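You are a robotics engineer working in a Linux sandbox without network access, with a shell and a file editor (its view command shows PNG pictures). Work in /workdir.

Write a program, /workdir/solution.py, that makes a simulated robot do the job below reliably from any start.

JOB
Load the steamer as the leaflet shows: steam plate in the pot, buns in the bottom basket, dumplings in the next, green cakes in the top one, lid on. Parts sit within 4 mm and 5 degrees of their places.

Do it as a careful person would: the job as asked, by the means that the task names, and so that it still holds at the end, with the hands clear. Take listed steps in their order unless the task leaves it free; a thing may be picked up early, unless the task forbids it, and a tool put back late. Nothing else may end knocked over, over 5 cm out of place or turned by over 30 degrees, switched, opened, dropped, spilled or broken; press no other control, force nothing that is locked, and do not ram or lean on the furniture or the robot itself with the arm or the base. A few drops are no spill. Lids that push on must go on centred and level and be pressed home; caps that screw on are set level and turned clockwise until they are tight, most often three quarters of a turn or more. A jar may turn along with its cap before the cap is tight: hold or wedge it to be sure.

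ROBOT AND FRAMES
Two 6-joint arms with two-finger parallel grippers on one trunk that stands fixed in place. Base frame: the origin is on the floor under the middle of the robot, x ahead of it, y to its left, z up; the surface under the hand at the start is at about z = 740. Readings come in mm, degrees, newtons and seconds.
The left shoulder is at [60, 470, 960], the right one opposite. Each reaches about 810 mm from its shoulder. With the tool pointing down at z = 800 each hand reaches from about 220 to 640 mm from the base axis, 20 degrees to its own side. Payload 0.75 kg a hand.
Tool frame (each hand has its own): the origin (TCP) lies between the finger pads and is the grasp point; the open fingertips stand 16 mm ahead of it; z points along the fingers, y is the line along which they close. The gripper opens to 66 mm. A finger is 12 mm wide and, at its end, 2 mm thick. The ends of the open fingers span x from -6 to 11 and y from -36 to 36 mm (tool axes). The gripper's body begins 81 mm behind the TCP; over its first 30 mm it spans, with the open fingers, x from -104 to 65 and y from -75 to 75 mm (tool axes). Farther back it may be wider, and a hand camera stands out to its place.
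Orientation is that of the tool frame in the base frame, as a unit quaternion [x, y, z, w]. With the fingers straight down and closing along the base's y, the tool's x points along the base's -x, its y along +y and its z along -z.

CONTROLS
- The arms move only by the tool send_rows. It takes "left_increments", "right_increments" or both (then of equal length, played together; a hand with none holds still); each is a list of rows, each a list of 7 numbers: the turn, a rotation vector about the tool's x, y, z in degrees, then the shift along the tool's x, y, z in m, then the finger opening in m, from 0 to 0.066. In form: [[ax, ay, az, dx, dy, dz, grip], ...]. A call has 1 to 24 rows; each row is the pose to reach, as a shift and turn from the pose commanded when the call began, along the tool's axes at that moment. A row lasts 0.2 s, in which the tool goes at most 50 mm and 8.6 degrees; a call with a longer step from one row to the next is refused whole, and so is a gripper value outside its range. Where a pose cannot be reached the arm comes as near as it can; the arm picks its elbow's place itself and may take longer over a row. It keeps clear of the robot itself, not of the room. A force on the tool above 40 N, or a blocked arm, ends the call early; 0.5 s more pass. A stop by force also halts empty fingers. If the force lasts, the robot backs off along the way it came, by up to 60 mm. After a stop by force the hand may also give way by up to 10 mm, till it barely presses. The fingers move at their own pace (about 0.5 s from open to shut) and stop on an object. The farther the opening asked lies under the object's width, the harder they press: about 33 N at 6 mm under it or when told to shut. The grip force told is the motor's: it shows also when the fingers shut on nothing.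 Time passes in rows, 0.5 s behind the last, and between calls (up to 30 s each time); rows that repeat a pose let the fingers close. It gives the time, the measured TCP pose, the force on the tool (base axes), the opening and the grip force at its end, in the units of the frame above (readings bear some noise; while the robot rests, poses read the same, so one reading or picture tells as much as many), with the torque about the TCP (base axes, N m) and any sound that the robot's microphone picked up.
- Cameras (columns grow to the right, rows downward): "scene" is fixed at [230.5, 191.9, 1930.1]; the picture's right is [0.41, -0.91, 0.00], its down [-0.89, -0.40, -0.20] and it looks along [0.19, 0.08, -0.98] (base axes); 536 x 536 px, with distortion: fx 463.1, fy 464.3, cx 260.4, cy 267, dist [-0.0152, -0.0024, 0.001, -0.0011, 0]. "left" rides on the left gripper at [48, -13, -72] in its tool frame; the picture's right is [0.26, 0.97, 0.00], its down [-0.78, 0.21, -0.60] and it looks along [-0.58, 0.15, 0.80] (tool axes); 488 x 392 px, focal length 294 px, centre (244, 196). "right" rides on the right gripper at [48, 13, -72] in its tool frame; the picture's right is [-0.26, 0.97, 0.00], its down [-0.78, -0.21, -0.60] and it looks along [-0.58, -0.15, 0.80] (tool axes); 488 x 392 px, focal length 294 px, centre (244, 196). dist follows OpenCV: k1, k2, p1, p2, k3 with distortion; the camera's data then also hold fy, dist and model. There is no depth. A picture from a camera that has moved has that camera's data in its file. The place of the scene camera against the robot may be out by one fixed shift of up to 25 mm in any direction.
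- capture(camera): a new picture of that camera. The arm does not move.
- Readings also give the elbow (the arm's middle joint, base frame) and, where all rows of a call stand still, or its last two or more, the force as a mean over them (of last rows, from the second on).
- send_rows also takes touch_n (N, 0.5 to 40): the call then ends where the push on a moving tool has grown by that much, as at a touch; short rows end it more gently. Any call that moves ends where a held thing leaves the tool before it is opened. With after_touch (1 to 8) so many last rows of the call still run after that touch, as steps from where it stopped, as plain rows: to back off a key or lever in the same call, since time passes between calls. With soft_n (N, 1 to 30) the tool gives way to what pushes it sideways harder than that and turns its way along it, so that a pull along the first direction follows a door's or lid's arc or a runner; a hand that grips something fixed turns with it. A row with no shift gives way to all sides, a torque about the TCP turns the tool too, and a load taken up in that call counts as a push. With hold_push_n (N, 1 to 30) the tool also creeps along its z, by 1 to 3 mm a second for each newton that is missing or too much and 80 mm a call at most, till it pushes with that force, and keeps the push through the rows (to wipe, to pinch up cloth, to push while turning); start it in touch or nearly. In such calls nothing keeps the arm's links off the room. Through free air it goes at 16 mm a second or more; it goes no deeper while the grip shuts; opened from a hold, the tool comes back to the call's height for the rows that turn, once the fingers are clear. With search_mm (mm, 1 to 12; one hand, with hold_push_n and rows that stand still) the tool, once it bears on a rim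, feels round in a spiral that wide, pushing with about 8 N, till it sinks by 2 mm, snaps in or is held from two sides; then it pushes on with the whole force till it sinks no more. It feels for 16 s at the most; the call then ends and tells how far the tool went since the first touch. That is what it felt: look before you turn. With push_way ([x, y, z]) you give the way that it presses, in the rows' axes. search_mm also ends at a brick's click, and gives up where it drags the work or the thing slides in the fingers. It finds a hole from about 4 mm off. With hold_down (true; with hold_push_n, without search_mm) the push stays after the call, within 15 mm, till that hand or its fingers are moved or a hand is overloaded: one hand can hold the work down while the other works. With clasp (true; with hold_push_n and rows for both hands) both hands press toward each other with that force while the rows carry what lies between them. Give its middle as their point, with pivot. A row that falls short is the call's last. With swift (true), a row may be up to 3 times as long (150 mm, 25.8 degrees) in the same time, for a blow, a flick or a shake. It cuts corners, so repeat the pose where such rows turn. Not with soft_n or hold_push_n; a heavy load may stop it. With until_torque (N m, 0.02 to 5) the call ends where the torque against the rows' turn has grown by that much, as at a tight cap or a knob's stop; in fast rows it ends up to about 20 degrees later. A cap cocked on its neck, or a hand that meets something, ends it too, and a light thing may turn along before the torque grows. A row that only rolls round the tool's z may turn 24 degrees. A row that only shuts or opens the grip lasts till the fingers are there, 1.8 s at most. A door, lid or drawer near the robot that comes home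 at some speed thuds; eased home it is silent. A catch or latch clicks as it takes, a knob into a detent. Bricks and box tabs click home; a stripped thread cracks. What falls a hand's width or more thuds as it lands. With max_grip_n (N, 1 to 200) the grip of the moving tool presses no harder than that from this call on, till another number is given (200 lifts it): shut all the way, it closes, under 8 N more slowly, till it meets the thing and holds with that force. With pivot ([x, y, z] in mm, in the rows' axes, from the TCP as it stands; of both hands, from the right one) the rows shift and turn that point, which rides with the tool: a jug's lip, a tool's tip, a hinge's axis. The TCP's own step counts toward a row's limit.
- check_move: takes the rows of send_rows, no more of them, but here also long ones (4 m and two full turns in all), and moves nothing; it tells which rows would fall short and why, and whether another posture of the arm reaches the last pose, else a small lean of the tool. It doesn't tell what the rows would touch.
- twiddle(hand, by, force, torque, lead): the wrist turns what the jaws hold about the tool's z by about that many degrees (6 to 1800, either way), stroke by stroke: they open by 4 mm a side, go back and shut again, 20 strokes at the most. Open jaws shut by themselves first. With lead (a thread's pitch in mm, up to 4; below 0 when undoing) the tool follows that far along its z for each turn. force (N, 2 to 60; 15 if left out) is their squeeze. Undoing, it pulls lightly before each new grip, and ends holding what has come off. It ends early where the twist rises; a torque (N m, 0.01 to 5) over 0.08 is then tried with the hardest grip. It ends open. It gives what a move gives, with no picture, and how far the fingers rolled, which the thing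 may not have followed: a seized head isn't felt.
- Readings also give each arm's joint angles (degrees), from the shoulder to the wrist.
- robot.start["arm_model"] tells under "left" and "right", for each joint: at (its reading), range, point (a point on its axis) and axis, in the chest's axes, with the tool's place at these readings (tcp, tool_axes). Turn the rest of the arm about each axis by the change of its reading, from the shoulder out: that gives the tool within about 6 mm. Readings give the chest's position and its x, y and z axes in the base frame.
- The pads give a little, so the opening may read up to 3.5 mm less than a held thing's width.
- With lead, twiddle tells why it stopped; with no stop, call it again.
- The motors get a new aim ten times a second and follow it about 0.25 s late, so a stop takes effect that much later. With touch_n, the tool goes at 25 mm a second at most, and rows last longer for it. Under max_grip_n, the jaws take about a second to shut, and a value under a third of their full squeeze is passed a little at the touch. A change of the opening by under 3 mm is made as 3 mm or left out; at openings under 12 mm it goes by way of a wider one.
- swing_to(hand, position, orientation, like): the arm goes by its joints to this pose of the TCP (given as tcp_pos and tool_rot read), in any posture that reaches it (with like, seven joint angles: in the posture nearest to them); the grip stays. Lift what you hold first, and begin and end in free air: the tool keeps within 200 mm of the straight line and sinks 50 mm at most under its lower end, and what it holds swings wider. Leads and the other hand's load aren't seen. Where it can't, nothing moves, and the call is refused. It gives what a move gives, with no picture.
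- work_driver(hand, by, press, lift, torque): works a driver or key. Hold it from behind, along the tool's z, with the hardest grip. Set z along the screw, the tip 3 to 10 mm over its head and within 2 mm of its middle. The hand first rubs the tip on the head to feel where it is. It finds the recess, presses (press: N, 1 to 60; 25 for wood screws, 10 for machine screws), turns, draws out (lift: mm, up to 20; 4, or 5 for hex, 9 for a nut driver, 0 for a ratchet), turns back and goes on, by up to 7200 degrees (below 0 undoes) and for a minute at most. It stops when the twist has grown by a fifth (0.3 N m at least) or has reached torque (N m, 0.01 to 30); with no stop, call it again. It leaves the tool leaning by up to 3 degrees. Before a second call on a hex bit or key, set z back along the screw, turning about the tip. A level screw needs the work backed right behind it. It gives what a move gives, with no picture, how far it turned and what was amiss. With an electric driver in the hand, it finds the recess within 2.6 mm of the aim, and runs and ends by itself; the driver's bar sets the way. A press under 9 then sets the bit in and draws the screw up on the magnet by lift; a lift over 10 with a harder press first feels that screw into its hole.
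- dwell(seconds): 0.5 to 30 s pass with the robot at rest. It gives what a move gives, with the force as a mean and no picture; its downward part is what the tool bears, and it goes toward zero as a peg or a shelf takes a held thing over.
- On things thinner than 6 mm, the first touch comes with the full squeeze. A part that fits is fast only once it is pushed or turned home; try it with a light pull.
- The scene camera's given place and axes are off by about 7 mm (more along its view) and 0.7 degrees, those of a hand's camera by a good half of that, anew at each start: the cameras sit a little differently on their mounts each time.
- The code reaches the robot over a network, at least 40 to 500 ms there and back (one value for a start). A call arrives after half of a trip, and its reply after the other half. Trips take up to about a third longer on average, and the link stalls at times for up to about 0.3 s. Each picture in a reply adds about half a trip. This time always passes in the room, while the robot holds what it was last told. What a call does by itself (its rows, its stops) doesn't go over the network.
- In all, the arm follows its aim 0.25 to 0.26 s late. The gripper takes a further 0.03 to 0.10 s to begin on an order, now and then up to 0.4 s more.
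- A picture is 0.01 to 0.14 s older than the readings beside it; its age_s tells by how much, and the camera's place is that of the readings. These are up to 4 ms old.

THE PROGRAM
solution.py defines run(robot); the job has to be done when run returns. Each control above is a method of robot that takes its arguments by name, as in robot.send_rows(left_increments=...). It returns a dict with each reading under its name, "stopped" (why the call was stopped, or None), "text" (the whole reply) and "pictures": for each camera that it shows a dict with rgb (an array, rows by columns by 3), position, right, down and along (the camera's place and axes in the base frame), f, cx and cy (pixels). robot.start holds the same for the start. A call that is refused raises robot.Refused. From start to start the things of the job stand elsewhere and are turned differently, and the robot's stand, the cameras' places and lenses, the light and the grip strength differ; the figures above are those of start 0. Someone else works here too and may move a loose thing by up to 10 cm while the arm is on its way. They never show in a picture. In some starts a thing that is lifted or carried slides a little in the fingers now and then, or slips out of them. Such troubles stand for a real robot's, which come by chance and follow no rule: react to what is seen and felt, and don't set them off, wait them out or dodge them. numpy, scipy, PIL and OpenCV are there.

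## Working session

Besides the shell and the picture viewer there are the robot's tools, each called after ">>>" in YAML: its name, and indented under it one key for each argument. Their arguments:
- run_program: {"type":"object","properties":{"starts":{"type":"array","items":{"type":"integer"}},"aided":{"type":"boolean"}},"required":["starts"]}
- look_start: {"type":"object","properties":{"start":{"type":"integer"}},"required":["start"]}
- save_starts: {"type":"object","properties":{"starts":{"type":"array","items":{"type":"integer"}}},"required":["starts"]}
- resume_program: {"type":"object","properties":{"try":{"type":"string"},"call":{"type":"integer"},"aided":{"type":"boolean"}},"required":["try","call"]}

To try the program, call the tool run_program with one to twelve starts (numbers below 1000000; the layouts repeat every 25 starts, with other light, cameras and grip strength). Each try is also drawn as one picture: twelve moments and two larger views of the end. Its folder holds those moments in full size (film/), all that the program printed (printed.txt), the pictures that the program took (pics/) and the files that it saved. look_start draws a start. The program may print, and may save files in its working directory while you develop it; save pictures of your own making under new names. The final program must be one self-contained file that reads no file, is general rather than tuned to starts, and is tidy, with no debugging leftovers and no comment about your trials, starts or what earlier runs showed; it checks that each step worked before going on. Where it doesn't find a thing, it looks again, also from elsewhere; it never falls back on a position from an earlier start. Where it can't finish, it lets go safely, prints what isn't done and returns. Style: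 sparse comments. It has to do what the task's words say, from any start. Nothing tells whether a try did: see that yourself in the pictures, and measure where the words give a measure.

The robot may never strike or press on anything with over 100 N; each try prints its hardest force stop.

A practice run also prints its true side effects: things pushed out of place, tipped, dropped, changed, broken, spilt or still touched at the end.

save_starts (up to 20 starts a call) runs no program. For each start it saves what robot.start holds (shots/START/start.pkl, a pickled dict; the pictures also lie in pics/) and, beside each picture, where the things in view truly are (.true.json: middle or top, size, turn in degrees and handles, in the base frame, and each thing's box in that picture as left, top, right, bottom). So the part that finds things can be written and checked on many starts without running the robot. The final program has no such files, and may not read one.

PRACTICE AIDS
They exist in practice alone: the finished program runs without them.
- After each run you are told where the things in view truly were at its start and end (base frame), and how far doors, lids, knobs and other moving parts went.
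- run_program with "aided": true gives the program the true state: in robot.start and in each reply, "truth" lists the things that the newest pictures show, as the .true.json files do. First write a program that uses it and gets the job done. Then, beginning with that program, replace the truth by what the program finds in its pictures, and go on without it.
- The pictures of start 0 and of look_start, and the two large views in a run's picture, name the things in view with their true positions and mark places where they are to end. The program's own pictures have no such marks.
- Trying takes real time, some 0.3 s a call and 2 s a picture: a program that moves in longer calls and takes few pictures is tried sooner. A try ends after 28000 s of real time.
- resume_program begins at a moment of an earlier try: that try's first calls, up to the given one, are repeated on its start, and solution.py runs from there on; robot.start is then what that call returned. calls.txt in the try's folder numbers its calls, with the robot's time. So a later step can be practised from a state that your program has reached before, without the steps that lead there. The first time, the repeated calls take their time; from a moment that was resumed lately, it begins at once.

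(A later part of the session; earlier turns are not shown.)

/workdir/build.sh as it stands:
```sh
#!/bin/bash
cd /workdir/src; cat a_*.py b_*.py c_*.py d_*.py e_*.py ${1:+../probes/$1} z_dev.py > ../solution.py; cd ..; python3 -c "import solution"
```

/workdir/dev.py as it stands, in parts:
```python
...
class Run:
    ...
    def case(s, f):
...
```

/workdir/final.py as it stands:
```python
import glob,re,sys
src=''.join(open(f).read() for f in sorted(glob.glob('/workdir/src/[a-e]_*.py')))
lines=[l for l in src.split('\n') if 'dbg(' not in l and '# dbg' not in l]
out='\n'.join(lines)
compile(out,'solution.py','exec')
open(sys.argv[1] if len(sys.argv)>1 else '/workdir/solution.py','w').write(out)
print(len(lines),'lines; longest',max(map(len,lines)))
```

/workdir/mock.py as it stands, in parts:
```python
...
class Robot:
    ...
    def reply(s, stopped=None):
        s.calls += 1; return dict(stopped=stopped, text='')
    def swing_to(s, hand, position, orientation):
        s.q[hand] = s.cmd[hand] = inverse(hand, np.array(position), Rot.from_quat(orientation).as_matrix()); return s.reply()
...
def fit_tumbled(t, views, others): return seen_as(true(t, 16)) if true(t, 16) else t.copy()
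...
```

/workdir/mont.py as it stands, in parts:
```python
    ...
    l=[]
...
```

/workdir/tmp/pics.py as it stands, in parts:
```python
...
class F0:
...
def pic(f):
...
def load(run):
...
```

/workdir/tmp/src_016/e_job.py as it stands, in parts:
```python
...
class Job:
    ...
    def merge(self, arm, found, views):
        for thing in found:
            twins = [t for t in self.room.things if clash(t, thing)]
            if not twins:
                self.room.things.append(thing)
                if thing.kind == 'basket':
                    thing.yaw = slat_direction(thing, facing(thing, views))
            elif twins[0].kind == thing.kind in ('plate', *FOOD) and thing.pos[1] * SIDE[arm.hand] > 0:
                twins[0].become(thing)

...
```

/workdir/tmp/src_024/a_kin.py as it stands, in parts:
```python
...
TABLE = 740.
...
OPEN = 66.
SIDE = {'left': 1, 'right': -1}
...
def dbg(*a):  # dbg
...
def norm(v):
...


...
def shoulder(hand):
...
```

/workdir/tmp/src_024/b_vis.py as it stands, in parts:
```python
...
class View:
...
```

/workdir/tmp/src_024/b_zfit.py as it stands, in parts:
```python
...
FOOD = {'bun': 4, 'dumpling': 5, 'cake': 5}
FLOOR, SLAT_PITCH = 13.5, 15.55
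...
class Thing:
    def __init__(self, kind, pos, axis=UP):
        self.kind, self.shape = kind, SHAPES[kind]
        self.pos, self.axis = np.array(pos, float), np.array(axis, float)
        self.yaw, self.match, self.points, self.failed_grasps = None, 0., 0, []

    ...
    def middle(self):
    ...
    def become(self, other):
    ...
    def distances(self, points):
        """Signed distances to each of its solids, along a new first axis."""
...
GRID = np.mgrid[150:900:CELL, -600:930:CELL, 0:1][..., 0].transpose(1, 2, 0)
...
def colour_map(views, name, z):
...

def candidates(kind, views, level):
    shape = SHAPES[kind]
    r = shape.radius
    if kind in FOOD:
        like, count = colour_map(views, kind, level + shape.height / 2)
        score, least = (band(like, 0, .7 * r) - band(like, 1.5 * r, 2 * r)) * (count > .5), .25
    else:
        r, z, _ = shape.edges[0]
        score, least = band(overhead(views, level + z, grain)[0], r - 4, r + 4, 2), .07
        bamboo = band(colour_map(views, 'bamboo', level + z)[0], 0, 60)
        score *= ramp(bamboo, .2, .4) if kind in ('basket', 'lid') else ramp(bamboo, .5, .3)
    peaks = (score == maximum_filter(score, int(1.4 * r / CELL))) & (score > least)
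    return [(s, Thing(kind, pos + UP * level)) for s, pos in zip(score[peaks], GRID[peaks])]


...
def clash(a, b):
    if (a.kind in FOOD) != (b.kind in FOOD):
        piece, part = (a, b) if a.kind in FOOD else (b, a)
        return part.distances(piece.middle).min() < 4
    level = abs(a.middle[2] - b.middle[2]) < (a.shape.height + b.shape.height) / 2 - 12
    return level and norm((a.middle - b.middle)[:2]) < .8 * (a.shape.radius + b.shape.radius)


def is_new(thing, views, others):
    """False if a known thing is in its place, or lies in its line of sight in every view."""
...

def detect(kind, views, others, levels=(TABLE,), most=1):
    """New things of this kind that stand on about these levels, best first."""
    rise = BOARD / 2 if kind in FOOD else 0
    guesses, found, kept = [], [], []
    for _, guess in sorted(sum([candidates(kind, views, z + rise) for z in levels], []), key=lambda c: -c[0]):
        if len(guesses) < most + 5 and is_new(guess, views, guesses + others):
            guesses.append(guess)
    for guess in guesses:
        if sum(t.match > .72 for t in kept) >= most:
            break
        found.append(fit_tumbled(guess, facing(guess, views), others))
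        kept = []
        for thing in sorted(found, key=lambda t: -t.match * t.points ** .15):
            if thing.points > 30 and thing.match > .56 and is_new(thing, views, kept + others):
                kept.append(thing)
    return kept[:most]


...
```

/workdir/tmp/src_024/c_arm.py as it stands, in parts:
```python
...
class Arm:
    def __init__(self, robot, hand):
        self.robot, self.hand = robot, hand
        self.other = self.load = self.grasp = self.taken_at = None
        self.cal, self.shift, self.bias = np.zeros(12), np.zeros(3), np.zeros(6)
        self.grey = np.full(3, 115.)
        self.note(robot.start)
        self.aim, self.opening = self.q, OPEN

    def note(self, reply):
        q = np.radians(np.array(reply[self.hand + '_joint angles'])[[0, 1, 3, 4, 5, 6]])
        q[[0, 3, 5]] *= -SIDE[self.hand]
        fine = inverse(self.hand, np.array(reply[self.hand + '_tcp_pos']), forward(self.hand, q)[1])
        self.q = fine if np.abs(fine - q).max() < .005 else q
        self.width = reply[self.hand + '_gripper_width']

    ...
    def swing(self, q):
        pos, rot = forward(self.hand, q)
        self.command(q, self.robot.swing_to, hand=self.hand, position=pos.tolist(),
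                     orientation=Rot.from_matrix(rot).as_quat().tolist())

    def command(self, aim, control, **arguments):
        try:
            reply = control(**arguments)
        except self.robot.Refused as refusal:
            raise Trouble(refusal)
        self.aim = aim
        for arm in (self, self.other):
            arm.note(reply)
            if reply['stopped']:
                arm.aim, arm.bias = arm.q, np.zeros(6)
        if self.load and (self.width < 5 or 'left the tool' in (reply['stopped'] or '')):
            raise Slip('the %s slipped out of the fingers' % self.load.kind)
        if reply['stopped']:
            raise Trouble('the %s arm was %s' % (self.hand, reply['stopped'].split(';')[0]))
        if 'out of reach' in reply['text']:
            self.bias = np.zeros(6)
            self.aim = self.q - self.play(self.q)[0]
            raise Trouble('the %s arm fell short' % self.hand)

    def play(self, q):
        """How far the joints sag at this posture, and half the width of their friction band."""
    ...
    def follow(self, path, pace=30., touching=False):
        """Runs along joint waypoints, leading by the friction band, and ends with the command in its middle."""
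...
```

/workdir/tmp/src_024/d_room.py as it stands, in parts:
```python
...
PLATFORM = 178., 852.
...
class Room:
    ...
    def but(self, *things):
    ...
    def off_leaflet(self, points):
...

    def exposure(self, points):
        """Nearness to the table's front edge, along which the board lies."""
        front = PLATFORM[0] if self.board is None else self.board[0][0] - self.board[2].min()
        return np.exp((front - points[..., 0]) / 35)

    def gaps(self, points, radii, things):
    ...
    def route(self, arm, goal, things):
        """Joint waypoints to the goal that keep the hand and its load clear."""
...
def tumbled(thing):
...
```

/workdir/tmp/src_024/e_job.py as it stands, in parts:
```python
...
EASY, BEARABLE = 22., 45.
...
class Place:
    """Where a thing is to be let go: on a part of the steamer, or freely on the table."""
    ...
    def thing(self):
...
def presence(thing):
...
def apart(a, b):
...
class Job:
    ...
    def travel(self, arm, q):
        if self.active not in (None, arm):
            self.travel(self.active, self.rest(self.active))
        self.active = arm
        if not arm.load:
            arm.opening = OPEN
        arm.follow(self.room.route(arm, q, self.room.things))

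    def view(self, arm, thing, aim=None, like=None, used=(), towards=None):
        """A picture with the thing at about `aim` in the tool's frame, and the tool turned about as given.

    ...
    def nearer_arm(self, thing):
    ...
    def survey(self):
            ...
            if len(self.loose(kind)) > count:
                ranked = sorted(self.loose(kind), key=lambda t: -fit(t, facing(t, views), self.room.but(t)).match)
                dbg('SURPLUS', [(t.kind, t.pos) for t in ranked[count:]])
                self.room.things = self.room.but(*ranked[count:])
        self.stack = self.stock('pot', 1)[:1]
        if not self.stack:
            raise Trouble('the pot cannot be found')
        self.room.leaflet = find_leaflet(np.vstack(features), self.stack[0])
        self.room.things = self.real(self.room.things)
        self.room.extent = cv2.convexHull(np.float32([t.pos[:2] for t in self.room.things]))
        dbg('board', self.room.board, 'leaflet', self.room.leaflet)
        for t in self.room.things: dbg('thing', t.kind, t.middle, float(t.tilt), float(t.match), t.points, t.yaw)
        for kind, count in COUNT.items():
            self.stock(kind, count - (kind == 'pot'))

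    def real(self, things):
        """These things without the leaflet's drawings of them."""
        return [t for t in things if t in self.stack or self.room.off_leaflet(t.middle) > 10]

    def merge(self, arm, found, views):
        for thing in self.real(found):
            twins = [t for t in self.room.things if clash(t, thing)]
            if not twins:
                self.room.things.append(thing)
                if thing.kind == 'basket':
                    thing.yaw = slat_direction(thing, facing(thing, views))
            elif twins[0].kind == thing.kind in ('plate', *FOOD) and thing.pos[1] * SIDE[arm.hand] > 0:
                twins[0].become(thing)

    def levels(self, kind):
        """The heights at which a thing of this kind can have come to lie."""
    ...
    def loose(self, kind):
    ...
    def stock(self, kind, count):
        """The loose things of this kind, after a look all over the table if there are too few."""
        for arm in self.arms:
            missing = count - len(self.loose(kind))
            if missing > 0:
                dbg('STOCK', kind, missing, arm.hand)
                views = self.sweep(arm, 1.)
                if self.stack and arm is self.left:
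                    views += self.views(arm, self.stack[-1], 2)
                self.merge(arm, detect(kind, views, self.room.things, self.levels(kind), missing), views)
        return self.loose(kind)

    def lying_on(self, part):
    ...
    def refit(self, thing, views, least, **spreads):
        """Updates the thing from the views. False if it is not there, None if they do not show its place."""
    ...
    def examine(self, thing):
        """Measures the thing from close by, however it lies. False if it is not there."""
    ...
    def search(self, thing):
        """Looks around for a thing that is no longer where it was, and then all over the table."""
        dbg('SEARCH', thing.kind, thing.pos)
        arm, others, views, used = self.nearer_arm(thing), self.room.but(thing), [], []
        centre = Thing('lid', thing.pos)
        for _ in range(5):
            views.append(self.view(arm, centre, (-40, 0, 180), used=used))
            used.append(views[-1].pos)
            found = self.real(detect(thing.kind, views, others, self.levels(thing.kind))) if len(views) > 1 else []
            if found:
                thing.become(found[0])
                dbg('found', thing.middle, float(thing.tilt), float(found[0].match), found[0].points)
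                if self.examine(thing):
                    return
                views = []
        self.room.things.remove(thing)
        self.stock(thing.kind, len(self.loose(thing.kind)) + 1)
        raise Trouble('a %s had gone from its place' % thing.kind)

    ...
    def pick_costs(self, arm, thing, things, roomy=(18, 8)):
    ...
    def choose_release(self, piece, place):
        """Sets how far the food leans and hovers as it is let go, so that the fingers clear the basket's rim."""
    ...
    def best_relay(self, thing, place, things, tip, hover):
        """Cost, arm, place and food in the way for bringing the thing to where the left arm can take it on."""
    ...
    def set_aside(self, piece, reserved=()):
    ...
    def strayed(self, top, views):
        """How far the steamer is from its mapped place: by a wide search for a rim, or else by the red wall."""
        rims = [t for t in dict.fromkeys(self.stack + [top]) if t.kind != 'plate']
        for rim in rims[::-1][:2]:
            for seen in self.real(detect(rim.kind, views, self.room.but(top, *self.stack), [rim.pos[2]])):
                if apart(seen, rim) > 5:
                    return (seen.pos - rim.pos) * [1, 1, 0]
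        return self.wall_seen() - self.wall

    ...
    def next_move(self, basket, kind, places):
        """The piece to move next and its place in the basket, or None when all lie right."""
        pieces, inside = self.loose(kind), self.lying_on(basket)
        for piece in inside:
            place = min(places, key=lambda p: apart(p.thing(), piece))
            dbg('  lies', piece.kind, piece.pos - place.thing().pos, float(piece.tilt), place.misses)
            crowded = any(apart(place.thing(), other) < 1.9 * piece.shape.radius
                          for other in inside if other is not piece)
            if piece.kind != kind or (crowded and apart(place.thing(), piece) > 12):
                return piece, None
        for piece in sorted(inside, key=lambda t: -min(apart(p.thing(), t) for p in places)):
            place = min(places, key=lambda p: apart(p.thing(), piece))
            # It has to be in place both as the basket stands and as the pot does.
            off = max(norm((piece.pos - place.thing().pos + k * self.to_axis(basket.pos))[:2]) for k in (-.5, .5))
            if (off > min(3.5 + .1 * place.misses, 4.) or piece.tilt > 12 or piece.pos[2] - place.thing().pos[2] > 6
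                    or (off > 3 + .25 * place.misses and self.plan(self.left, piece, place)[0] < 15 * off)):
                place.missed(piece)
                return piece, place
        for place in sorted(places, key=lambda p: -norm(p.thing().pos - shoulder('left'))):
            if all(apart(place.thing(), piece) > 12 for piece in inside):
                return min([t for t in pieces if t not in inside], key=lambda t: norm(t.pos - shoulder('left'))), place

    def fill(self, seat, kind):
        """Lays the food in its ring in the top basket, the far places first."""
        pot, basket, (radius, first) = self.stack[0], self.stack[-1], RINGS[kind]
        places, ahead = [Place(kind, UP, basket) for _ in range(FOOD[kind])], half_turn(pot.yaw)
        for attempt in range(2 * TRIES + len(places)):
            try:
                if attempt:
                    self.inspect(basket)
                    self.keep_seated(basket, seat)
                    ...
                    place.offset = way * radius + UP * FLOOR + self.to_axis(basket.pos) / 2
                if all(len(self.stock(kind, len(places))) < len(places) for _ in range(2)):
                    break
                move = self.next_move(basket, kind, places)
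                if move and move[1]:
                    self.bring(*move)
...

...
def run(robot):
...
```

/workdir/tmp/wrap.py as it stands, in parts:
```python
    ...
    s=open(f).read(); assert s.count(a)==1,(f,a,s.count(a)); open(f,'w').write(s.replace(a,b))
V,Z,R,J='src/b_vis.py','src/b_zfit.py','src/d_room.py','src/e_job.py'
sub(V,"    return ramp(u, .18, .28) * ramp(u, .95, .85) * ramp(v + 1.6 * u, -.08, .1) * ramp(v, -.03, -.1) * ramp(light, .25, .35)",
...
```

```bash
cd /workdir && cat > tmp/ed.py <<'E'
def sub(f,a,b):
    s=open(f).read(); assert s.count(a)==1,(f,a,s.count(a)); open(f,'w').write(s.replace(a,b))
V,Z,A,R,J='src/b_vis.py','src/b_zfit.py','src/c_arm.py','src/d_room.py','src/e_job.py'
E
cat > tmp/e1.py <<'E'
from ed import *
sub(A,"""        self.command(q, self.robot.swing_to, hand=self.hand, position=pos.tolist(),
                     orientation=Rot.from_matrix(rot).as_quat().tolist())
""","""        self.adrift = False
        self.command(q, self.robot.swing_to, hand=self.hand, position=pos.tolist(),
                     orientation=Rot.from_matrix(rot).as_quat().tolist(),
                     like=np.insert(np.degrees(q) * self.signs, 2, 0).tolist())
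""")
sub(A,"""        for arm in (self, self.other):
            arm.note(reply)
            if reply['stopped']:
                arm.aim, arm.bias = arm.q, np.zeros(6)
""","""        for arm in (self, self.other):
            arm.note(reply)
        short = 'out of reach' in reply['text']
        if reply['stopped'] or short:  # rows count from the commanded pose, which is now known only roughly
            self.aim, self.adrift = self.q - self.play(self.q)[0], True
""")
sub(A,"""        if 'out of reach' in reply['text']:
            self.bias = np.zeros(6)
            self.aim = self.q - self.play(self.q)[0]
""","""        if short:
""")
sub(A,"""        q = np.radians(np.array(reply[self.hand + '_joint angles'])[[0, 1, 3, 4, 5, 6]])
        q[[0, 3, 5]] *= -SIDE[self.hand]
""","""        q = np.radians(np.delete(reply[self.hand + '_joint angles'], 2)) * self.signs
""")
sub(A,"""        self.grey = np.full(3, 115.)
        self.note(robot.start)
        self.aim, self.opening = self.q, OPEN
""","""        self.grey, self.signs = np.full(3, 115.), np.where([1, 0, 0, 1, 0, 1], -SIDE[hand], 1)
        self.note(robot.start)
        self.aim, self.adrift, self.opening = self.q, False, OPEN
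""")
sub(J,"""        arm.follow(self.room.route(arm, q, self.room.things))
""","""        arm.follow(self.room.route(arm, q, self.room.things))
        if arm.adrift:
            arm.swing(arm.aim)
""")
# detection
sub(Z,"def candidates(kind, views, level):","def candidates(kind, views, level, others):")
sub(Z,"""        like, count = colour_map(views, kind, level + shape.height / 2)
""","""        like, count = colour_map(views, kind, level + shape.height / 2)
        for other in others:
            if other.kind == kind and abs(other.middle[2] - level - shape.height / 2) < 12:
                like = like * (norm((GRID - other.middle)[..., :2]) > r)
""")
sub(Z,"""    return level and norm((a.middle - b.middle)[:2]) < .8 * (a.shape.radius + b.shape.radius)""",
"""    share = .62 if a.kind in FOOD else .8
    return level and norm((a.middle - b.middle)[:2]) < share * (a.shape.radius + b.shape.radius)""")
sub(Z,"def detect(kind, views, others, levels=(TABLE,), most=1):","def detect(kind, views, others, levels=(TABLE,), most=1, real=lambda thing: True):")
sub(Z,"""    for _, guess in sorted(sum([candidates(kind, views, z + rise) for z in levels], []), key=lambda c: -c[0]):
        if len(guesses) < most + 5 and is_new(guess, views, guesses + others):""",
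"""    for _, guess in sorted(sum([candidates(kind, views, z + rise, others) for z in levels], []), key=lambda c: -c[0]):
        if len(guesses) < most + 5 and real(guess) and is_new(guess, views, guesses + others):""")
sub(Z,"if thing.points > 30 and thing.match > .56 and is_new(thing, views, kept + others):","if thing.points > 30 and thing.match > .56 and real(thing) and is_new(thing, views, kept + others):")
sub(R,"""    def exposure(self, points):
        \"\"\"Nearness to the table's front edge, along which the board lies.\"\"\"
        front = PLATFORM[0] if self.board is None else self.board[0][0] - self.board[2].min()
        return np.exp((front - points[..., 0]) / 35)
""","""    def inward(self, points):
        \"\"\"Distance from the board's front edge, which runs close to the table's.\"\"\"
        return points[..., 0] - (PLATFORM[0] if self.board is None else self.board[0][0] - self.board[2].min())

    def exposure(self, points):
        return np.exp(-self.inward(points) / 35)

    def real(self, thing):
        \"\"\"False for the leaflet's drawings and for patterns on the floor.\"\"\"
        return self.off_leaflet(thing.middle) > 10 and self.inward(thing.middle) > -65
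""")
sub(J,"self.room.things = self.real(self.room.things)","self.room.things = [t for t in self.room.things if t in self.stack or self.room.real(t)]")
sub(J,'''    def real(self, things):
        """These things without the leaflet's drawings of them."""
        return [t for t in things if t in self.stack or self.room.off_leaflet(t.middle) > 10]

''','')
sub(J,"for thing in self.real(found):","for thing in found:")
sub(J,"""                self.merge(arm, detect(kind, views, self.room.things, self.levels(kind), missing), views)""",
"""                found = detect(kind, views, self.room.things, self.levels(kind), missing, self.room.real)
                self.merge(arm, found, views)""")
sub(J,"""            for seen in self.real(detect(rim.kind, views, self.room.but(top, *self.stack), [rim.pos[2]])):""",
"""            for seen in detect(rim.kind, views, self.room.but(top, *self.stack), [rim.pos[2]], 1, self.room.real):""")
sub(J,"""        arm, others, views, used = self.nearer_arm(thing), self.room.but(thing), [], []
        centre = Thing('lid', thing.pos)
""","""        arm, centre, views, used = self.nearer_arm(thing), Thing('lid', thing.pos), [], []
""")
sub(J,"""            found = self.real(detect(thing.kind, views, others, self.levels(thing.kind))) if len(views) > 1 else []
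            if found:
                thing.become(found[0])
                dbg('found', thing.middle, float(thing.tilt), float(found[0].match), found[0].points)
                if self.examine(thing):
                    return
                views = []
""","""            if len(views) < 2:
                continue
            # What fell may have nudged its neighbours or taken their place.
            gone = [t for t in self.room.but(thing) if len(used) > 2 and t.kind in FOOD and apart(t, centre) < 180
                    and self.refit(t, views, presence(t), side=4., up=1., tilt=2.) is False]
            for seen in detect(thing.kind, views, self.room.but(thing, *gone), self.levels(thing.kind), 1, self.room.real):
                thing.become(seen)
                dbg('found', thing.middle, float(thing.tilt), float(seen.match), seen.points, len(gone))
                if self.examine(thing):
                    self.room.things = self.room.but(*[t for t in gone if clash(t, thing)])
                    return
                views = []
""")
sub(J,"""                if all(len(self.stock(kind, len(places))) < len(places) for _ in range(2)):
                    break
""","""                short = all(len(self.stock(kind, len(places))) < len(places) for _ in range(2))
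                if short and set(self.loose(kind)) <= set(self.lying_on(basket)):
                    break
""")
sub(J,"""        pieces, inside = self.loose(kind), self.lying_on(basket)
""","""        inside = self.lying_on(basket)
        waiting = [t for t in self.loose(kind) if t not in inside]
""")
sub(J,"""                return min([t for t in pieces if t not in inside], key=lambda t: norm(t.pos - shoulder('left'))), place""",
"""                return min(waiting, key=lambda t: (t.tries + tumbled(t), norm(t.pos - shoulder('left')))), place""")
sub(Z,"self.yaw, self.match, self.points, self.failed_grasps = None, 0., 0, []","self.yaw, self.match, self.points, self.tries, self.failed_grasps = None, 0., 0, 0, []")
E
cd tmp && python3 - <<'E'
import os; os.chdir('/workdir'); import sys; sys.path.insert(0,'tmp'); exec(open('tmp/e1.py').read())
E
cd /workdir; sed -n '/def bring/,/-- the pot/p' src/e_job.py; sed -n '/def merge/,/def levels/p' src/e_job.py; sed -n '/def relay/,/def bring/p' src/e_job.py
```

```text
    def bring(self, thing, place):
        if thing.kind in FOOD:
            self.choose_release(thing, place)
        for _ in range(4):
            if tumbled(thing):
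                self.relay(thing, place)
        if tumbled(thing):
            raise Trouble('the %s does not stand up' % thing.kind)
        direct = self.plan(self.left, thing, place)[0]
        if direct > EASY:
            self.relay(thing, place, direct)
        self.transfer(self.left, thing, place)

    # ------------------------------------------------------------ the pot
    def merge(self, arm, found, views):
        for thing in found:
            twins = [t for t in self.room.things if clash(t, thing)]
            if not twins:
                self.room.things.append(thing)
                if thing.kind == 'basket':
                    thing.yaw = slat_direction(thing, facing(thing, views))
            elif twins[0].kind == thing.kind in ('plate', *FOOD) and thing.pos[1] * SIDE[arm.hand] > 0:
                twins[0].become(thing)

    def levels(self, kind):
    def relay(self, thing, place, to_beat=np.inf, reserved=()):
        """Sets the thing down where the left arm gets at it well, unless that costs more than given.

        Food that has tumbled is turned towards upright on the way.
        """
        ways, things = [(0., 0., 0.)], self.room.but(thing) + list(reserved)
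        if tumbled(thing):
            # Each way is an extra cost, the tilt that is left and the height of the release.
            most = RIGHTS_ITSELF[thing.kind]
            ways = [(0., most / 2, 0.), (4., most, 0.), (14., most, 10.), (28., most, 22.)]
            ways += [(35., 100., 0.)] * (thing.tilt > 135 and thing.kind != 'bun') + [(100., thing.tilt, 0.)]
        options = [(np.inf,) * 5]
        for extra, tip, hover in ways:
            if options[0][0] > extra + 12:
                option = self.best_relay(thing, place, things, tip, hover)
                options = sorted(options + [(extra + option[0], *option)], key=lambda option: option[0])
        _, cost, arm, there, in_way = options[0]
        if min(cost, to_beat) > 3 * BEARABLE:
            self.confirm(thing)
            raise Trouble('the %s is out of reach' % thing.kind)
        if cost >= to_beat:
            return False
        for piece in in_way:
            self.set_aside(piece, [there.thing()])
        overturned = tumbled(thing)
        self.transfer(arm, thing, there)
        if overturned:
            self.search(thing)
        return True

    def set_aside(self, piece, reserved=()):
        self.relay(piece, Place(piece.kind, UP * 270, self.stack[0]), reserved=reserved)

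    def bring(self, thing, place):
```

```bash
cd /workdir && cat > tmp/e2.py <<'E'
from ed import *
sub(J,"""    def bring(self, thing, place):
        if thing.kind in FOOD:
            self.choose_release(thing, place)
""","""    def make_room(self, piece):
        \"\"\"Takes a neighbour away from food that is hemmed in.\"\"\"
        def effort(thing, *without):
            return min(self.pick_costs(arm, thing, self.room.but(thing, *without)).min() for arm in self.arms)

        now = effort(piece)
        near = [t for t in self.room.but(piece) if t.kind in FOOD and norm(t.middle - piece.middle) < 80]
        if now > BEARABLE and near:
            costs = {t: max(effort(t), effort(piece, t)) for t in near}
            dbg('hemmed in', piece.kind, float(now), np.array(list(costs.values())))
            if min(costs.values()) < now - 25:
                self.set_aside(min(costs, key=costs.get))

    def bring(self, thing, place):
        thing.tries += 1
        if thing.kind in FOOD:
            self.make_room(thing)
            self.choose_release(thing, place)
""")
sub(J,"""            for seen in detect(thing.kind, views, self.room.but(thing, *gone), self.levels(thing.kind), 1, self.room.real):
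""","""            others = self.room.but(thing, *gone)
            for seen in detect(thing.kind, views, others, self.levels(thing.kind), 1, self.room.real):
""")
sub('mock.py',"def detect(kind, views, others, levels=(TABLE,), most=1):","def detect(kind, views, others, levels=(TABLE,), most=1, real=None):")
sub('mock.py',"def swing_to(s, hand, position, orientation):","def swing_to(s, hand, position, orientation, like=None):")
E
PYTHONPATH=tmp python3 tmp/e2.py; grep -h 'board' runs/02[23]*/notes.txt | head -30 | cut -c1-200; cat > tmp/s86b.py <<'E'
import sys; sys.path.insert(0,'/workdir/tmp')
from pics import *
import dev
arms,things,board=pickle.load(open('tmp/s86.pkl','rb'))
job=Job(F0); job.room.board=board
for a in job.arms: a.cal,a.shift,a.grey=arms[a.hand]
things=[Thing(*t) for t in things]
others=[t for t in things if not (t.kind=='bun' and t.pos[0]<380) and t.kind!='plate' and not (t.kind=='basket' and abs(t.pos[0]-577)<5)]
V=lambda n:View(job.left,pic('runs/024_start86/pics/%d_left.png'%n))
views=[V(n) for n in (251,253,256,258,260)]
job.room.things=others; job.stack=[others[0]]
for k in range(2,6):
    vs=views[:k]
    if k>2: print([(t.kind,job.refit(t,vs,presence(t),side=4.,up=1.,tilt=2.),t.pos) for t in others if t.kind in FOOD and norm(t.pos[:2]-[380,230])<180])
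    c=sorted(sum([candidates('bun',vs,z+4,others) for z in (740,760)],[]),key=lambda c:-c[0])
    print(k,[(round(float(s),2),t.pos.round()) for s,t in c if job.room.real(t) and is_new(t,vs,others)][:8])
    print([(t.middle,t.axis,t.match,t.points) for t in detect('bun',vs,others,[740,760],1,job.room.real)])
for n0 in (263,338):
    vs=[View(job.left,pic(f)) for f in sorted(glob.glob('runs/024_start86/pics/*left.png')) if n0<=int(os.path.basename(f)[:3])<n0+38]
    print(len(vs),[(t.middle,t.axis,t.match,t.points) for t in detect('bun',vs,others,[740,760],1,job.room.real)])
t=fit_tumbled(Thing('bun',[401,240,748]),views,others); job.room.things.append(t)
job.room.extent=cv2.convexHull(np.float32([x.pos[:2] for x in things]))
print(t.tilt,[job.pick_costs(a,t,job.room.but(t)).min() for a in job.arms])
for tip,hover in ((33,0),(66,0),(66,10),(66,22)):
    o=job.best_relay(t,Place('bun',[0,41,103],others[0]),job.room.but(t),tip,hover); print(tip,hover,o[0],o[2] and o[2].offset)
E
python3 tmp/s86b.py
```

```text
69 board (array([407.49578857, -38.65026855]), array([[ 0.02796114, -0.99960901],
69 board (array([380.3755188 ,  54.14219666]), array([[ 0.99932734, -0.03667256],
69 board (array([311.39154053,  41.03123474]), array([[ 0.02298239, -0.99973587],
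69 board (array([419.65933228,  58.52389526]), array([[ 0.99978751, -0.02061418],
69 board (array([321.03237915,   3.00019836]), array([[ 0.99997412, -0.00719406],
69 board (array([364.5, 100.5]), array([[ 6.123234e-17, -1.000000e+00],
69 board (array([381.23138428, -94.69538879]), array([[ 0.99997336, -0.00729908],
69 board (array([ 376.5, -100.5]), array([[ 6.123234e-17, -1.000000e+00],
69 board (array([375.40643311, -43.23828125]), array([[ 0.99994899, -0.0101005 ],
69 board (array([313.78088379,  -3.22909546]), array([[ 0.00943371, -0.9999555 ],
69 board (array([314.99240112, -63.25480652]), array([[ 0.02998643, -0.99955031],
69 board (array([316.5,  -3. ]), array([[ 6.123234e-17, -1.000000e+00],
69 board (array([333.43505859, -45.23005676]), array([[ 0.99997257, -0.0074072 ],
69 board (array([427.5,  46.5]), array([[ 6.123234e-17, -1.000000e+00],
69 board (array([373.5,   0. ]), array([[ 6.123234e-17, -1.000000e+00],
69 board (array([368.81634521, 103.46994019]), array([[ 0.9999555 , -0.00943354],
69 board (array([326.42333984,   2.97717285]), array([[ 0.99993963, -0.01098835],
69 board (array([371.58303833, 109.62634277]), array([[ 0.00819632, -0.99996641],
69 board (array([400.58282471, -54.60153198]), array([[ 0.99973587, -0.02298243],
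69 board (array([376.49993896,  -3.        ]), array([[ 1., -0.],
69 board (array([422.38745117,  -7.28065491]), array([[ 0.01281957, -0.99991783],
69 board (array([382.79370117, -41.55026245]), array([[ 0.99913307, -0.04163055],
69 board (array([334.5,  46.5]), array([[ 6.123234e-17, -1.000000e+00],
69 board (array([421.28875732,  40.01365662]), array([[ 0.01922724, -0.99981514],
2 [(0.85, array([396., 237., 744.])), (0.56, array([729.,  93., 764.])), (0.56, array([318., 339., 764.])), (0.55, array([261.,  60., 764.])), (0.54, array([261.,  39., 744.])), (0.54, array([759.,  81., 744.])), (0.52, array([333., 345., 744.])), (0.51, array([618., 129., 744.]))]
[(array([396.38, 238.57, 777.89]), array([-0.16, -0.39,  0.91]), 0.6045442910852438, 96)]
[('bun', True, array([412.85, 283.61, 748.97])), ('bun', True, array([414.43, 198.53, 749.01])), ('dumpling', True, array([338.01, 125.55, 747.96])), ('dumpling', True, array([415.82, 128.53, 747.64]))]
3 [(0.82, array([396., 240., 744.])), (0.56, array([729.,  93., 764.])), (0.55, array([261.,  60., 764.])), (0.54, array([261.,  39., 744.])), (0.54, array([759.,  81., 744.])), (0.48, array([588., 141., 764.])), (0.48, array([624., 126., 744.])), (0.39, array([279., 417., 744.]))]
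[(array([396.56, 238.87, 777.85]), array([-0.19, -0.26,  0.94]), 0.5992575329709273, 144)]
[('bun', True, array([413.09, 283.57, 748.65])), ('bun', True, array([414.68, 198.17, 748.69])), ('dumpling', True, array([338.13, 125.45, 747.6 ])), ('dumpling', True, array([416.  , 128.37, 747.29]))]
4 [(0.84, array([396., 240., 744.])), (0.6, array([234.,  90., 744.])), (0.56, array([729.,  93., 764.])), (0.55, array([261.,  60., 764.])), (0.54, array([261.,  39., 744.])), (0.54, array([759.,  81., 744.])), (0.51, array([240.,  96., 764.])), (0.48, array([588., 141., 764.]))]
[(array([399.67, 240.62, 769.04]), array([ 0.43,  0.15, -0.89]), 0.6063589499143095, 192)]
[('bun', True, array([413.03, 283.57, 748.66])), ('bun', True, array([414.7 , 198.19, 748.55])), ('dumpling', True, array([338.09, 125.45, 747.5 ])), ('dumpling', True, array([416.09, 128.38, 747.21]))]
5 [(0.85, array([396., 240., 744.])), (0.56, array([729.,  93., 764.])), (0.56, array([234.,  84., 744.])), (0.55, array([261.,  60., 764.])), (0.54, array([261.,  39., 744.])), (0.54, array([759.,  81., 744.])), (0.48, array([588., 141., 764.])), (0.48, array([624., 126., 744.]))]
[(array([399.87, 240.52, 768.8 ]), array([ 0.43,  0.12, -0.9 ]), 0.6130298008638482, 233)]
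18 [(array([399.96, 240.61, 769.1 ]), array([ 0.41,  0.19, -0.89]), 0.6349881019781862, 201)]
19 [(array([399.46, 240.6 , 769.38]), array([ 0.38,  0.18, -0.91]), 0.6869062655310019, 185)]
152.69377011159656 [np.float64(10.793523555936952), np.float64(inf)]
33 0 2497.2715060614837 [522. 408. 740.]
66 0 25.855394386497476 [546. 432. 740.]
66 10 22.86920888261402 [546. 432. 740.]
66 22 21.941373974307172 [546. 432. 740.]
```

```bash
cd /workdir && nproc && cat > tmp/reg.py <<'E'
import sys; sys.path.insert(0,'/workdir')
from dev import *
import re
from multiprocessing import Pool
def one(run):
    R=Run(run); out=[]; seen=set(); txt=open(run+'/notes.txt').read()
    found={int(m[1]):np.array(m[2].split(),float) for m in re.finditer(r'(\d+) found \[(.*?)\]',txt)}
    for f in R.fits:
        if f['by']=='fit_tumbled<detect' and f['call']>75 and f['call'] not in seen and f['guess'][0] in FOOD:
            seen.add(f['call']); g,views,others,k,_=R.case(f)
            top=max([t for t in others if t.kind in('basket','pot')],key=lambda t:t.pos[2]+(t.kind=='pot')*5)
            lv=[z+k for z in (740,top.pos[2]+FLOOR-4) for k in (0,20)]
            new=detect(g.kind,views,others,lv); old=found.get(f['call'])
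            ok=(old is None and not new) or (old is not None and new and norm(new[0].middle-old)<6)
            out.append('%s %s %d %s nv %d old %s new %s'%('ok ' if ok else 'DIFF',run[-7:],f['call'],g.kind,len(views),old,[(t.middle.round(),round(t.match,2)) for t in new]))
    return out
if __name__=='__main__':
    cv2.setNumThreads(1)
    res=sum(Pool(3).map(one,sorted(glob.glob('runs/02[23]_*'))),[])
    print(len(res),sum(r.startswith('ok') for r in res)); print('\n'.join(r for r in res if r.startswith('DIFF')))
E
OMP_NUM_THREADS=1 OPENBLAS_NUM_THREADS=1 timeout 550 python3 tmp/reg.py
```

```text
2
48 48
```

```bash
cd /workdir && sed -n '1,27p;84,130p' mock.py | cut -c1-220
```

```text
"""Kinematic stand-in for the simulator, to exercise the job's logic. usage: mock.py start [seed slip]"""
import sys, dev
from dev import *
start = sys.argv[1]; seed = int(sys.argv[2]) if len(sys.argv) > 2 else 0; SLIP = float(sys.argv[3]) if len(sys.argv) > 3 else 0
rng = np.random.default_rng(seed)
things, board, leaflet, extent, first = pickle.load(open('tmp/map_%s.pkl' % start, 'rb'))
def make():
    out = []
    for k, p, a, y in things: t = Thing(k, p, a); t.yaw = y; out.append(t)
    return out
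W = Room(); W.things, W.board, W.leaflet = make(), board, leaflet
W.things[0].yaw = -30. if start != '13' else -3.
def fall(t, random=False):
    m = t.middle; tilt = t.tilt
    if t.kind in FOOD:
        if random: tilt = rng.choice([0, 90, 180] if t.kind != 'bun' else [0, 180]); t.axis = circle(36)[rng.integers(36)]; m = m + rng.normal(size=3) * 15
        side = unit(t.axis * [1, 1, 0])
        lim = {'bun': (70, 70), 'dumpling': (35, 140), 'cake': (50, 125)}[t.kind]
        t.axis = UP if tilt < lim[0] else -UP if tilt >= lim[1] else side
    else: t.axis = UP
    z = W.level(m)
    for o in W.things:
        d = norm((o.pos - m)[:2])
        if o is not t and o.kind not in FOOD and d < o.shape.radius and o.pos[2] < m[2]:
            z = max(z, o.pos[2] + (SEAT.get((t.kind, o.kind), 0) if t.kind not in FOOD else {'basket': 12, 'lid': 24}.get(o.kind, 3)))
    t.pos = m - t.axis * t.shape.height / 2
    t.pos = t.pos + UP * (z - t.put(t.shape.dome if t.kind in FOOD else t.shape.skin)[:, 2].min())
def survey():
    for a in job.arms: a.swing(job.rest(a))
    r = job.room; r.things, r.board, r.leaflet, r.extent = make(), board, leaflet, extent; job.stack = r.things[:1]
job.survey = survey
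if os.environ.get('STRESS'):
    Job.survey = lambda j: survey(); del job.survey; exec(open('probes/stress.py').read(), vars(dev))
t0 = time.time()
if os.environ.get('PROBE'):
    class SPY:
        class log:
            def __class_getitem__(c, k): return [(0, 0, dict(truth=[dict(name=t.kind, centre=t.middle, tilt=round(t.tilt)) for t in W.things]))]
    g = dict(vars(dev), Job=lambda r: job, SPY=SPY); exec(open('probes/' + os.environ['PROBE']).read(), g); job.load = lambda: g['run'](robot)
try: job.load(); job.park()
except Trouble as e: print('STOPPED', e)
finally: open('tmp/mock_%s.txt' % start, 'w').write('\n'.join(n for n in dev._NOTES if '   follow' not in n and '   route' not in n))
puts = [float(n.split()[-1]) for n in dev._NOTES if ' put ' in n]
print(start, 'left', job.to_do, 'calls', robot.calls, 'transfers', sum('TRANSFER' in n for n in dev._NOTES), 'worst puts', sorted(puts)[-3:], '%.0fs' % (time.time() - t0))
```

```bash
cd /workdir && ls tmp/map_*; export OMP_NUM_THREADS=1 OPENBLAS_NUM_THREADS=1; M=($(ls tmp/map_* | sed 's/.*map_//;s/.pkl//')); (timeout 560 python3 mock.py ${M[0]} 3 .003 > tmp/mo1.txt 2>&1 &  timeout 560 python3 mock.py ${M[1]} 5 .003 > tmp/mo2.txt 2>&1; wait); tail -n 22 tmp/mo1.txt tmp/mo2.txt | cut -c1-160; grep -h hemmed tmp/mock_${M[0]}.txt tmp/mock_${M[1]}.txt; ./build.sh
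```

```text
tmp/map_0.pkl
tmp/map_1.pkl
tmp/map_10.pkl
tmp/map_13.pkl
tmp/map_14.pkl
tmp/map_15.pkl
tmp/map_16.pkl
tmp/map_17.pkl
tmp/map_18.pkl
tmp/map_2.pkl
tmp/map_20.pkl
tmp/map_23.pkl
tmp/map_3.pkl
tmp/map_4.pkl
tmp/map_5.pkl
tmp/map_6.pkl
tmp/map_8.pkl
==> tmp/mo1.txt <==
   (hand gap -9.5 at [575. 268. 962.])
   (hand gap -9.5 at [575. 268. 962.])
   (hand gap -9.5 at [575. 268. 962.])
   (hand gap -7.2 at [575. 268. 965.])
trying again: the cake slipped out of the fingers
   (slip cake -> [ 372. -116.  758.] tilt 0)
trying again: the cake slipped out of the fingers
   (slip cake -> [ 470. -256.  750.] tilt 0)
   (hand gap -7.6 at [ 471. -238.  764.])
   (hand gap -7.6 at [ 471. -238.  764.])
   (hand gap -7.6 at [ 471. -238.  764.])
   (hand gap -9.8 at [ 471. -238.  767.])
trying again: the right arm was stopped: the held thing left the tool
   (slip cake -> [419. -11. 758.] tilt 0)
   (hand gap -9.6 at [405.  -8. 775.])
   (hand gap -9.6 at [405.  -8. 775.])
   (hand gap -9.6 at [405.  -8. 775.])
   (hand gap -6.3 at [405.  -8. 778.])
trying again: the cake slipped out of the fingers
   (slip lid -> [558. 125. 763.] tilt 0)
trying again: the lid slipped out of the fingers
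0 left [] calls 830 transfers 32 worst puts [12.57, 13.12, 13.42] 185s

==> tmp/mo2.txt <==
   (slip dumpling -> [346.  11. 763.] tilt 0)
trying again: the dumpling slipped out of the fingers
   (slip dumpling -> [345.  31. 763.] tilt 180)
trying again: the left arm was stopped: the held thing left the tool
   (slip dumpling -> [347.  73. 763.] tilt 180)
trying again: a dumpling had gone from its place
   (slip plate -> [517. 206. 826.] tilt 0)
trying again: a plate had gone from its place
STOPPED the plate could not be seated
1 left ['steam plate', 'bottom basket', 'buns', 'middle basket', 'dumplings', 'top basket', 'cakes', 'lid'] calls 433 transfers 6 worst puts [0.55, 1.04, 2.35] 
```

```bash
cd /workdir && cat > tmp/e3.py <<'E'
from ed import *
sub(Z,"""        return part.distances(piece.middle).min() < 4
""","""        return part.distances(piece.middle).min() < 4
    if {a.kind, b.kind} == {'plate', 'pot'} and max(a.pos[2], b.pos[2]) > TABLE + 50:
        return False
""")
E
PYTHONPATH=tmp python3 tmp/e3.py; cat > tmp/pl.py <<'E'
import sys; sys.path.insert(0,'/workdir')
from dev import *
from multiprocessing import Pool
def one(run):
    R=Run(run); out=run[-7:]; seen=set(); done=set()
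    for f in R.fits:
        if f['guess'][0]=='pot' and 'measure' in f['by'] and f['call'] not in seen:
            seen.add(f['call']); g,views,others,k,pot=R.case(f)
            if any(t.kind=='basket' and t.pos[2]>800 for t in others): break
            inside=[t for t in others if t.kind=='plate' and t.pos[2]>800]
            if bool(inside) in done: continue
            done.add(bool(inside))
            for n in (2,3):
                new=detect('plate',views[:n],[t for t in others if t not in inside]+[pot],[744,762,pot.pos[2]+78])
                out+=' | %s %s'%('IN' if inside else 'empty',[((t.pos-pot.pos).round(),round(t.match,2)) for t in new])
    return out
if __name__=='__main__':
    cv2.setNumThreads(1)
    print('\n'.join(Pool(2).map(one,sorted(glob.glob('runs/023_*')))))
E
OMP_NUM_THREADS=1 OPENBLAS_NUM_THREADS=1 timeout 550 python3 tmp/pl.py
```

```text
start72 | empty [] | empty [] | IN [(array([ 0., -1., 74.]), 0.94)] | IN [(array([ 0., -1., 74.]), 0.94)]
start73 | empty [] | empty [] | IN [(array([ 1., -0., 74.]), 0.91)] | IN [(array([ 1.,  0., 74.]), 0.9)]
start74 | empty [] | empty [] | IN [(array([ 0., -0., 74.]), 0.92)] | IN [(array([-0., -0., 74.]), 0.9)]
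start75 | empty [] | empty [] | IN [(array([-1.,  0., 74.]), 0.93)] | IN [(array([-1.,  1., 74.]), 0.93)]
start76 | empty [(array([ -45., -120.,   -5.]), 0.58)] | empty [] | IN [(array([ 0.,  0., 74.]), 0.95)] | IN [(array([-0.,  0., 74.]), 0.93)]
start77 | empty [] | empty [] | IN [(array([ 0.,  0., 74.]), 0.9)] | IN [(array([-0.,  0., 74.]), 0.91)]
start78 | empty [] | empty [] | IN [(array([-2.,  1., 73.]), 0.88)] | IN [(array([-2.,  1., 74.]), 0.88)]
start79 | empty [(array([243., 136.,  23.]), 0.56)] | empty [] | IN [(array([ 0., -0., 74.]), 0.92)] | IN [(array([-0.,  0., 74.]), 0.9)]
start80 | empty [] | empty [] | IN [(array([-1., -1., 74.]), 0.92)] | IN [(array([-1., -1., 74.]), 0.93)]
start81 | empty [] | empty [] | IN [(array([ 0.,  1., 74.]), 0.93)] | IN [(array([ 0.,  1., 74.]), 0.93)]
start82 | empty [(array([226., 160.,   4.]), 0.65)] | empty [] | IN [(array([ 0., -0., 74.]), 0.93)] | IN [(array([ 0., -0., 74.]), 0.94)]
start83 | empty [] | empty [] | IN [(array([ 0., -1., 74.]), 0.93)] | IN [(array([ 0., -1., 74.]), 0.93)]
```

```bash
cd /workdir && ./build.sh && python3 final.py tmp/final_b.py
```

```text
1824 lines; longest 120
```

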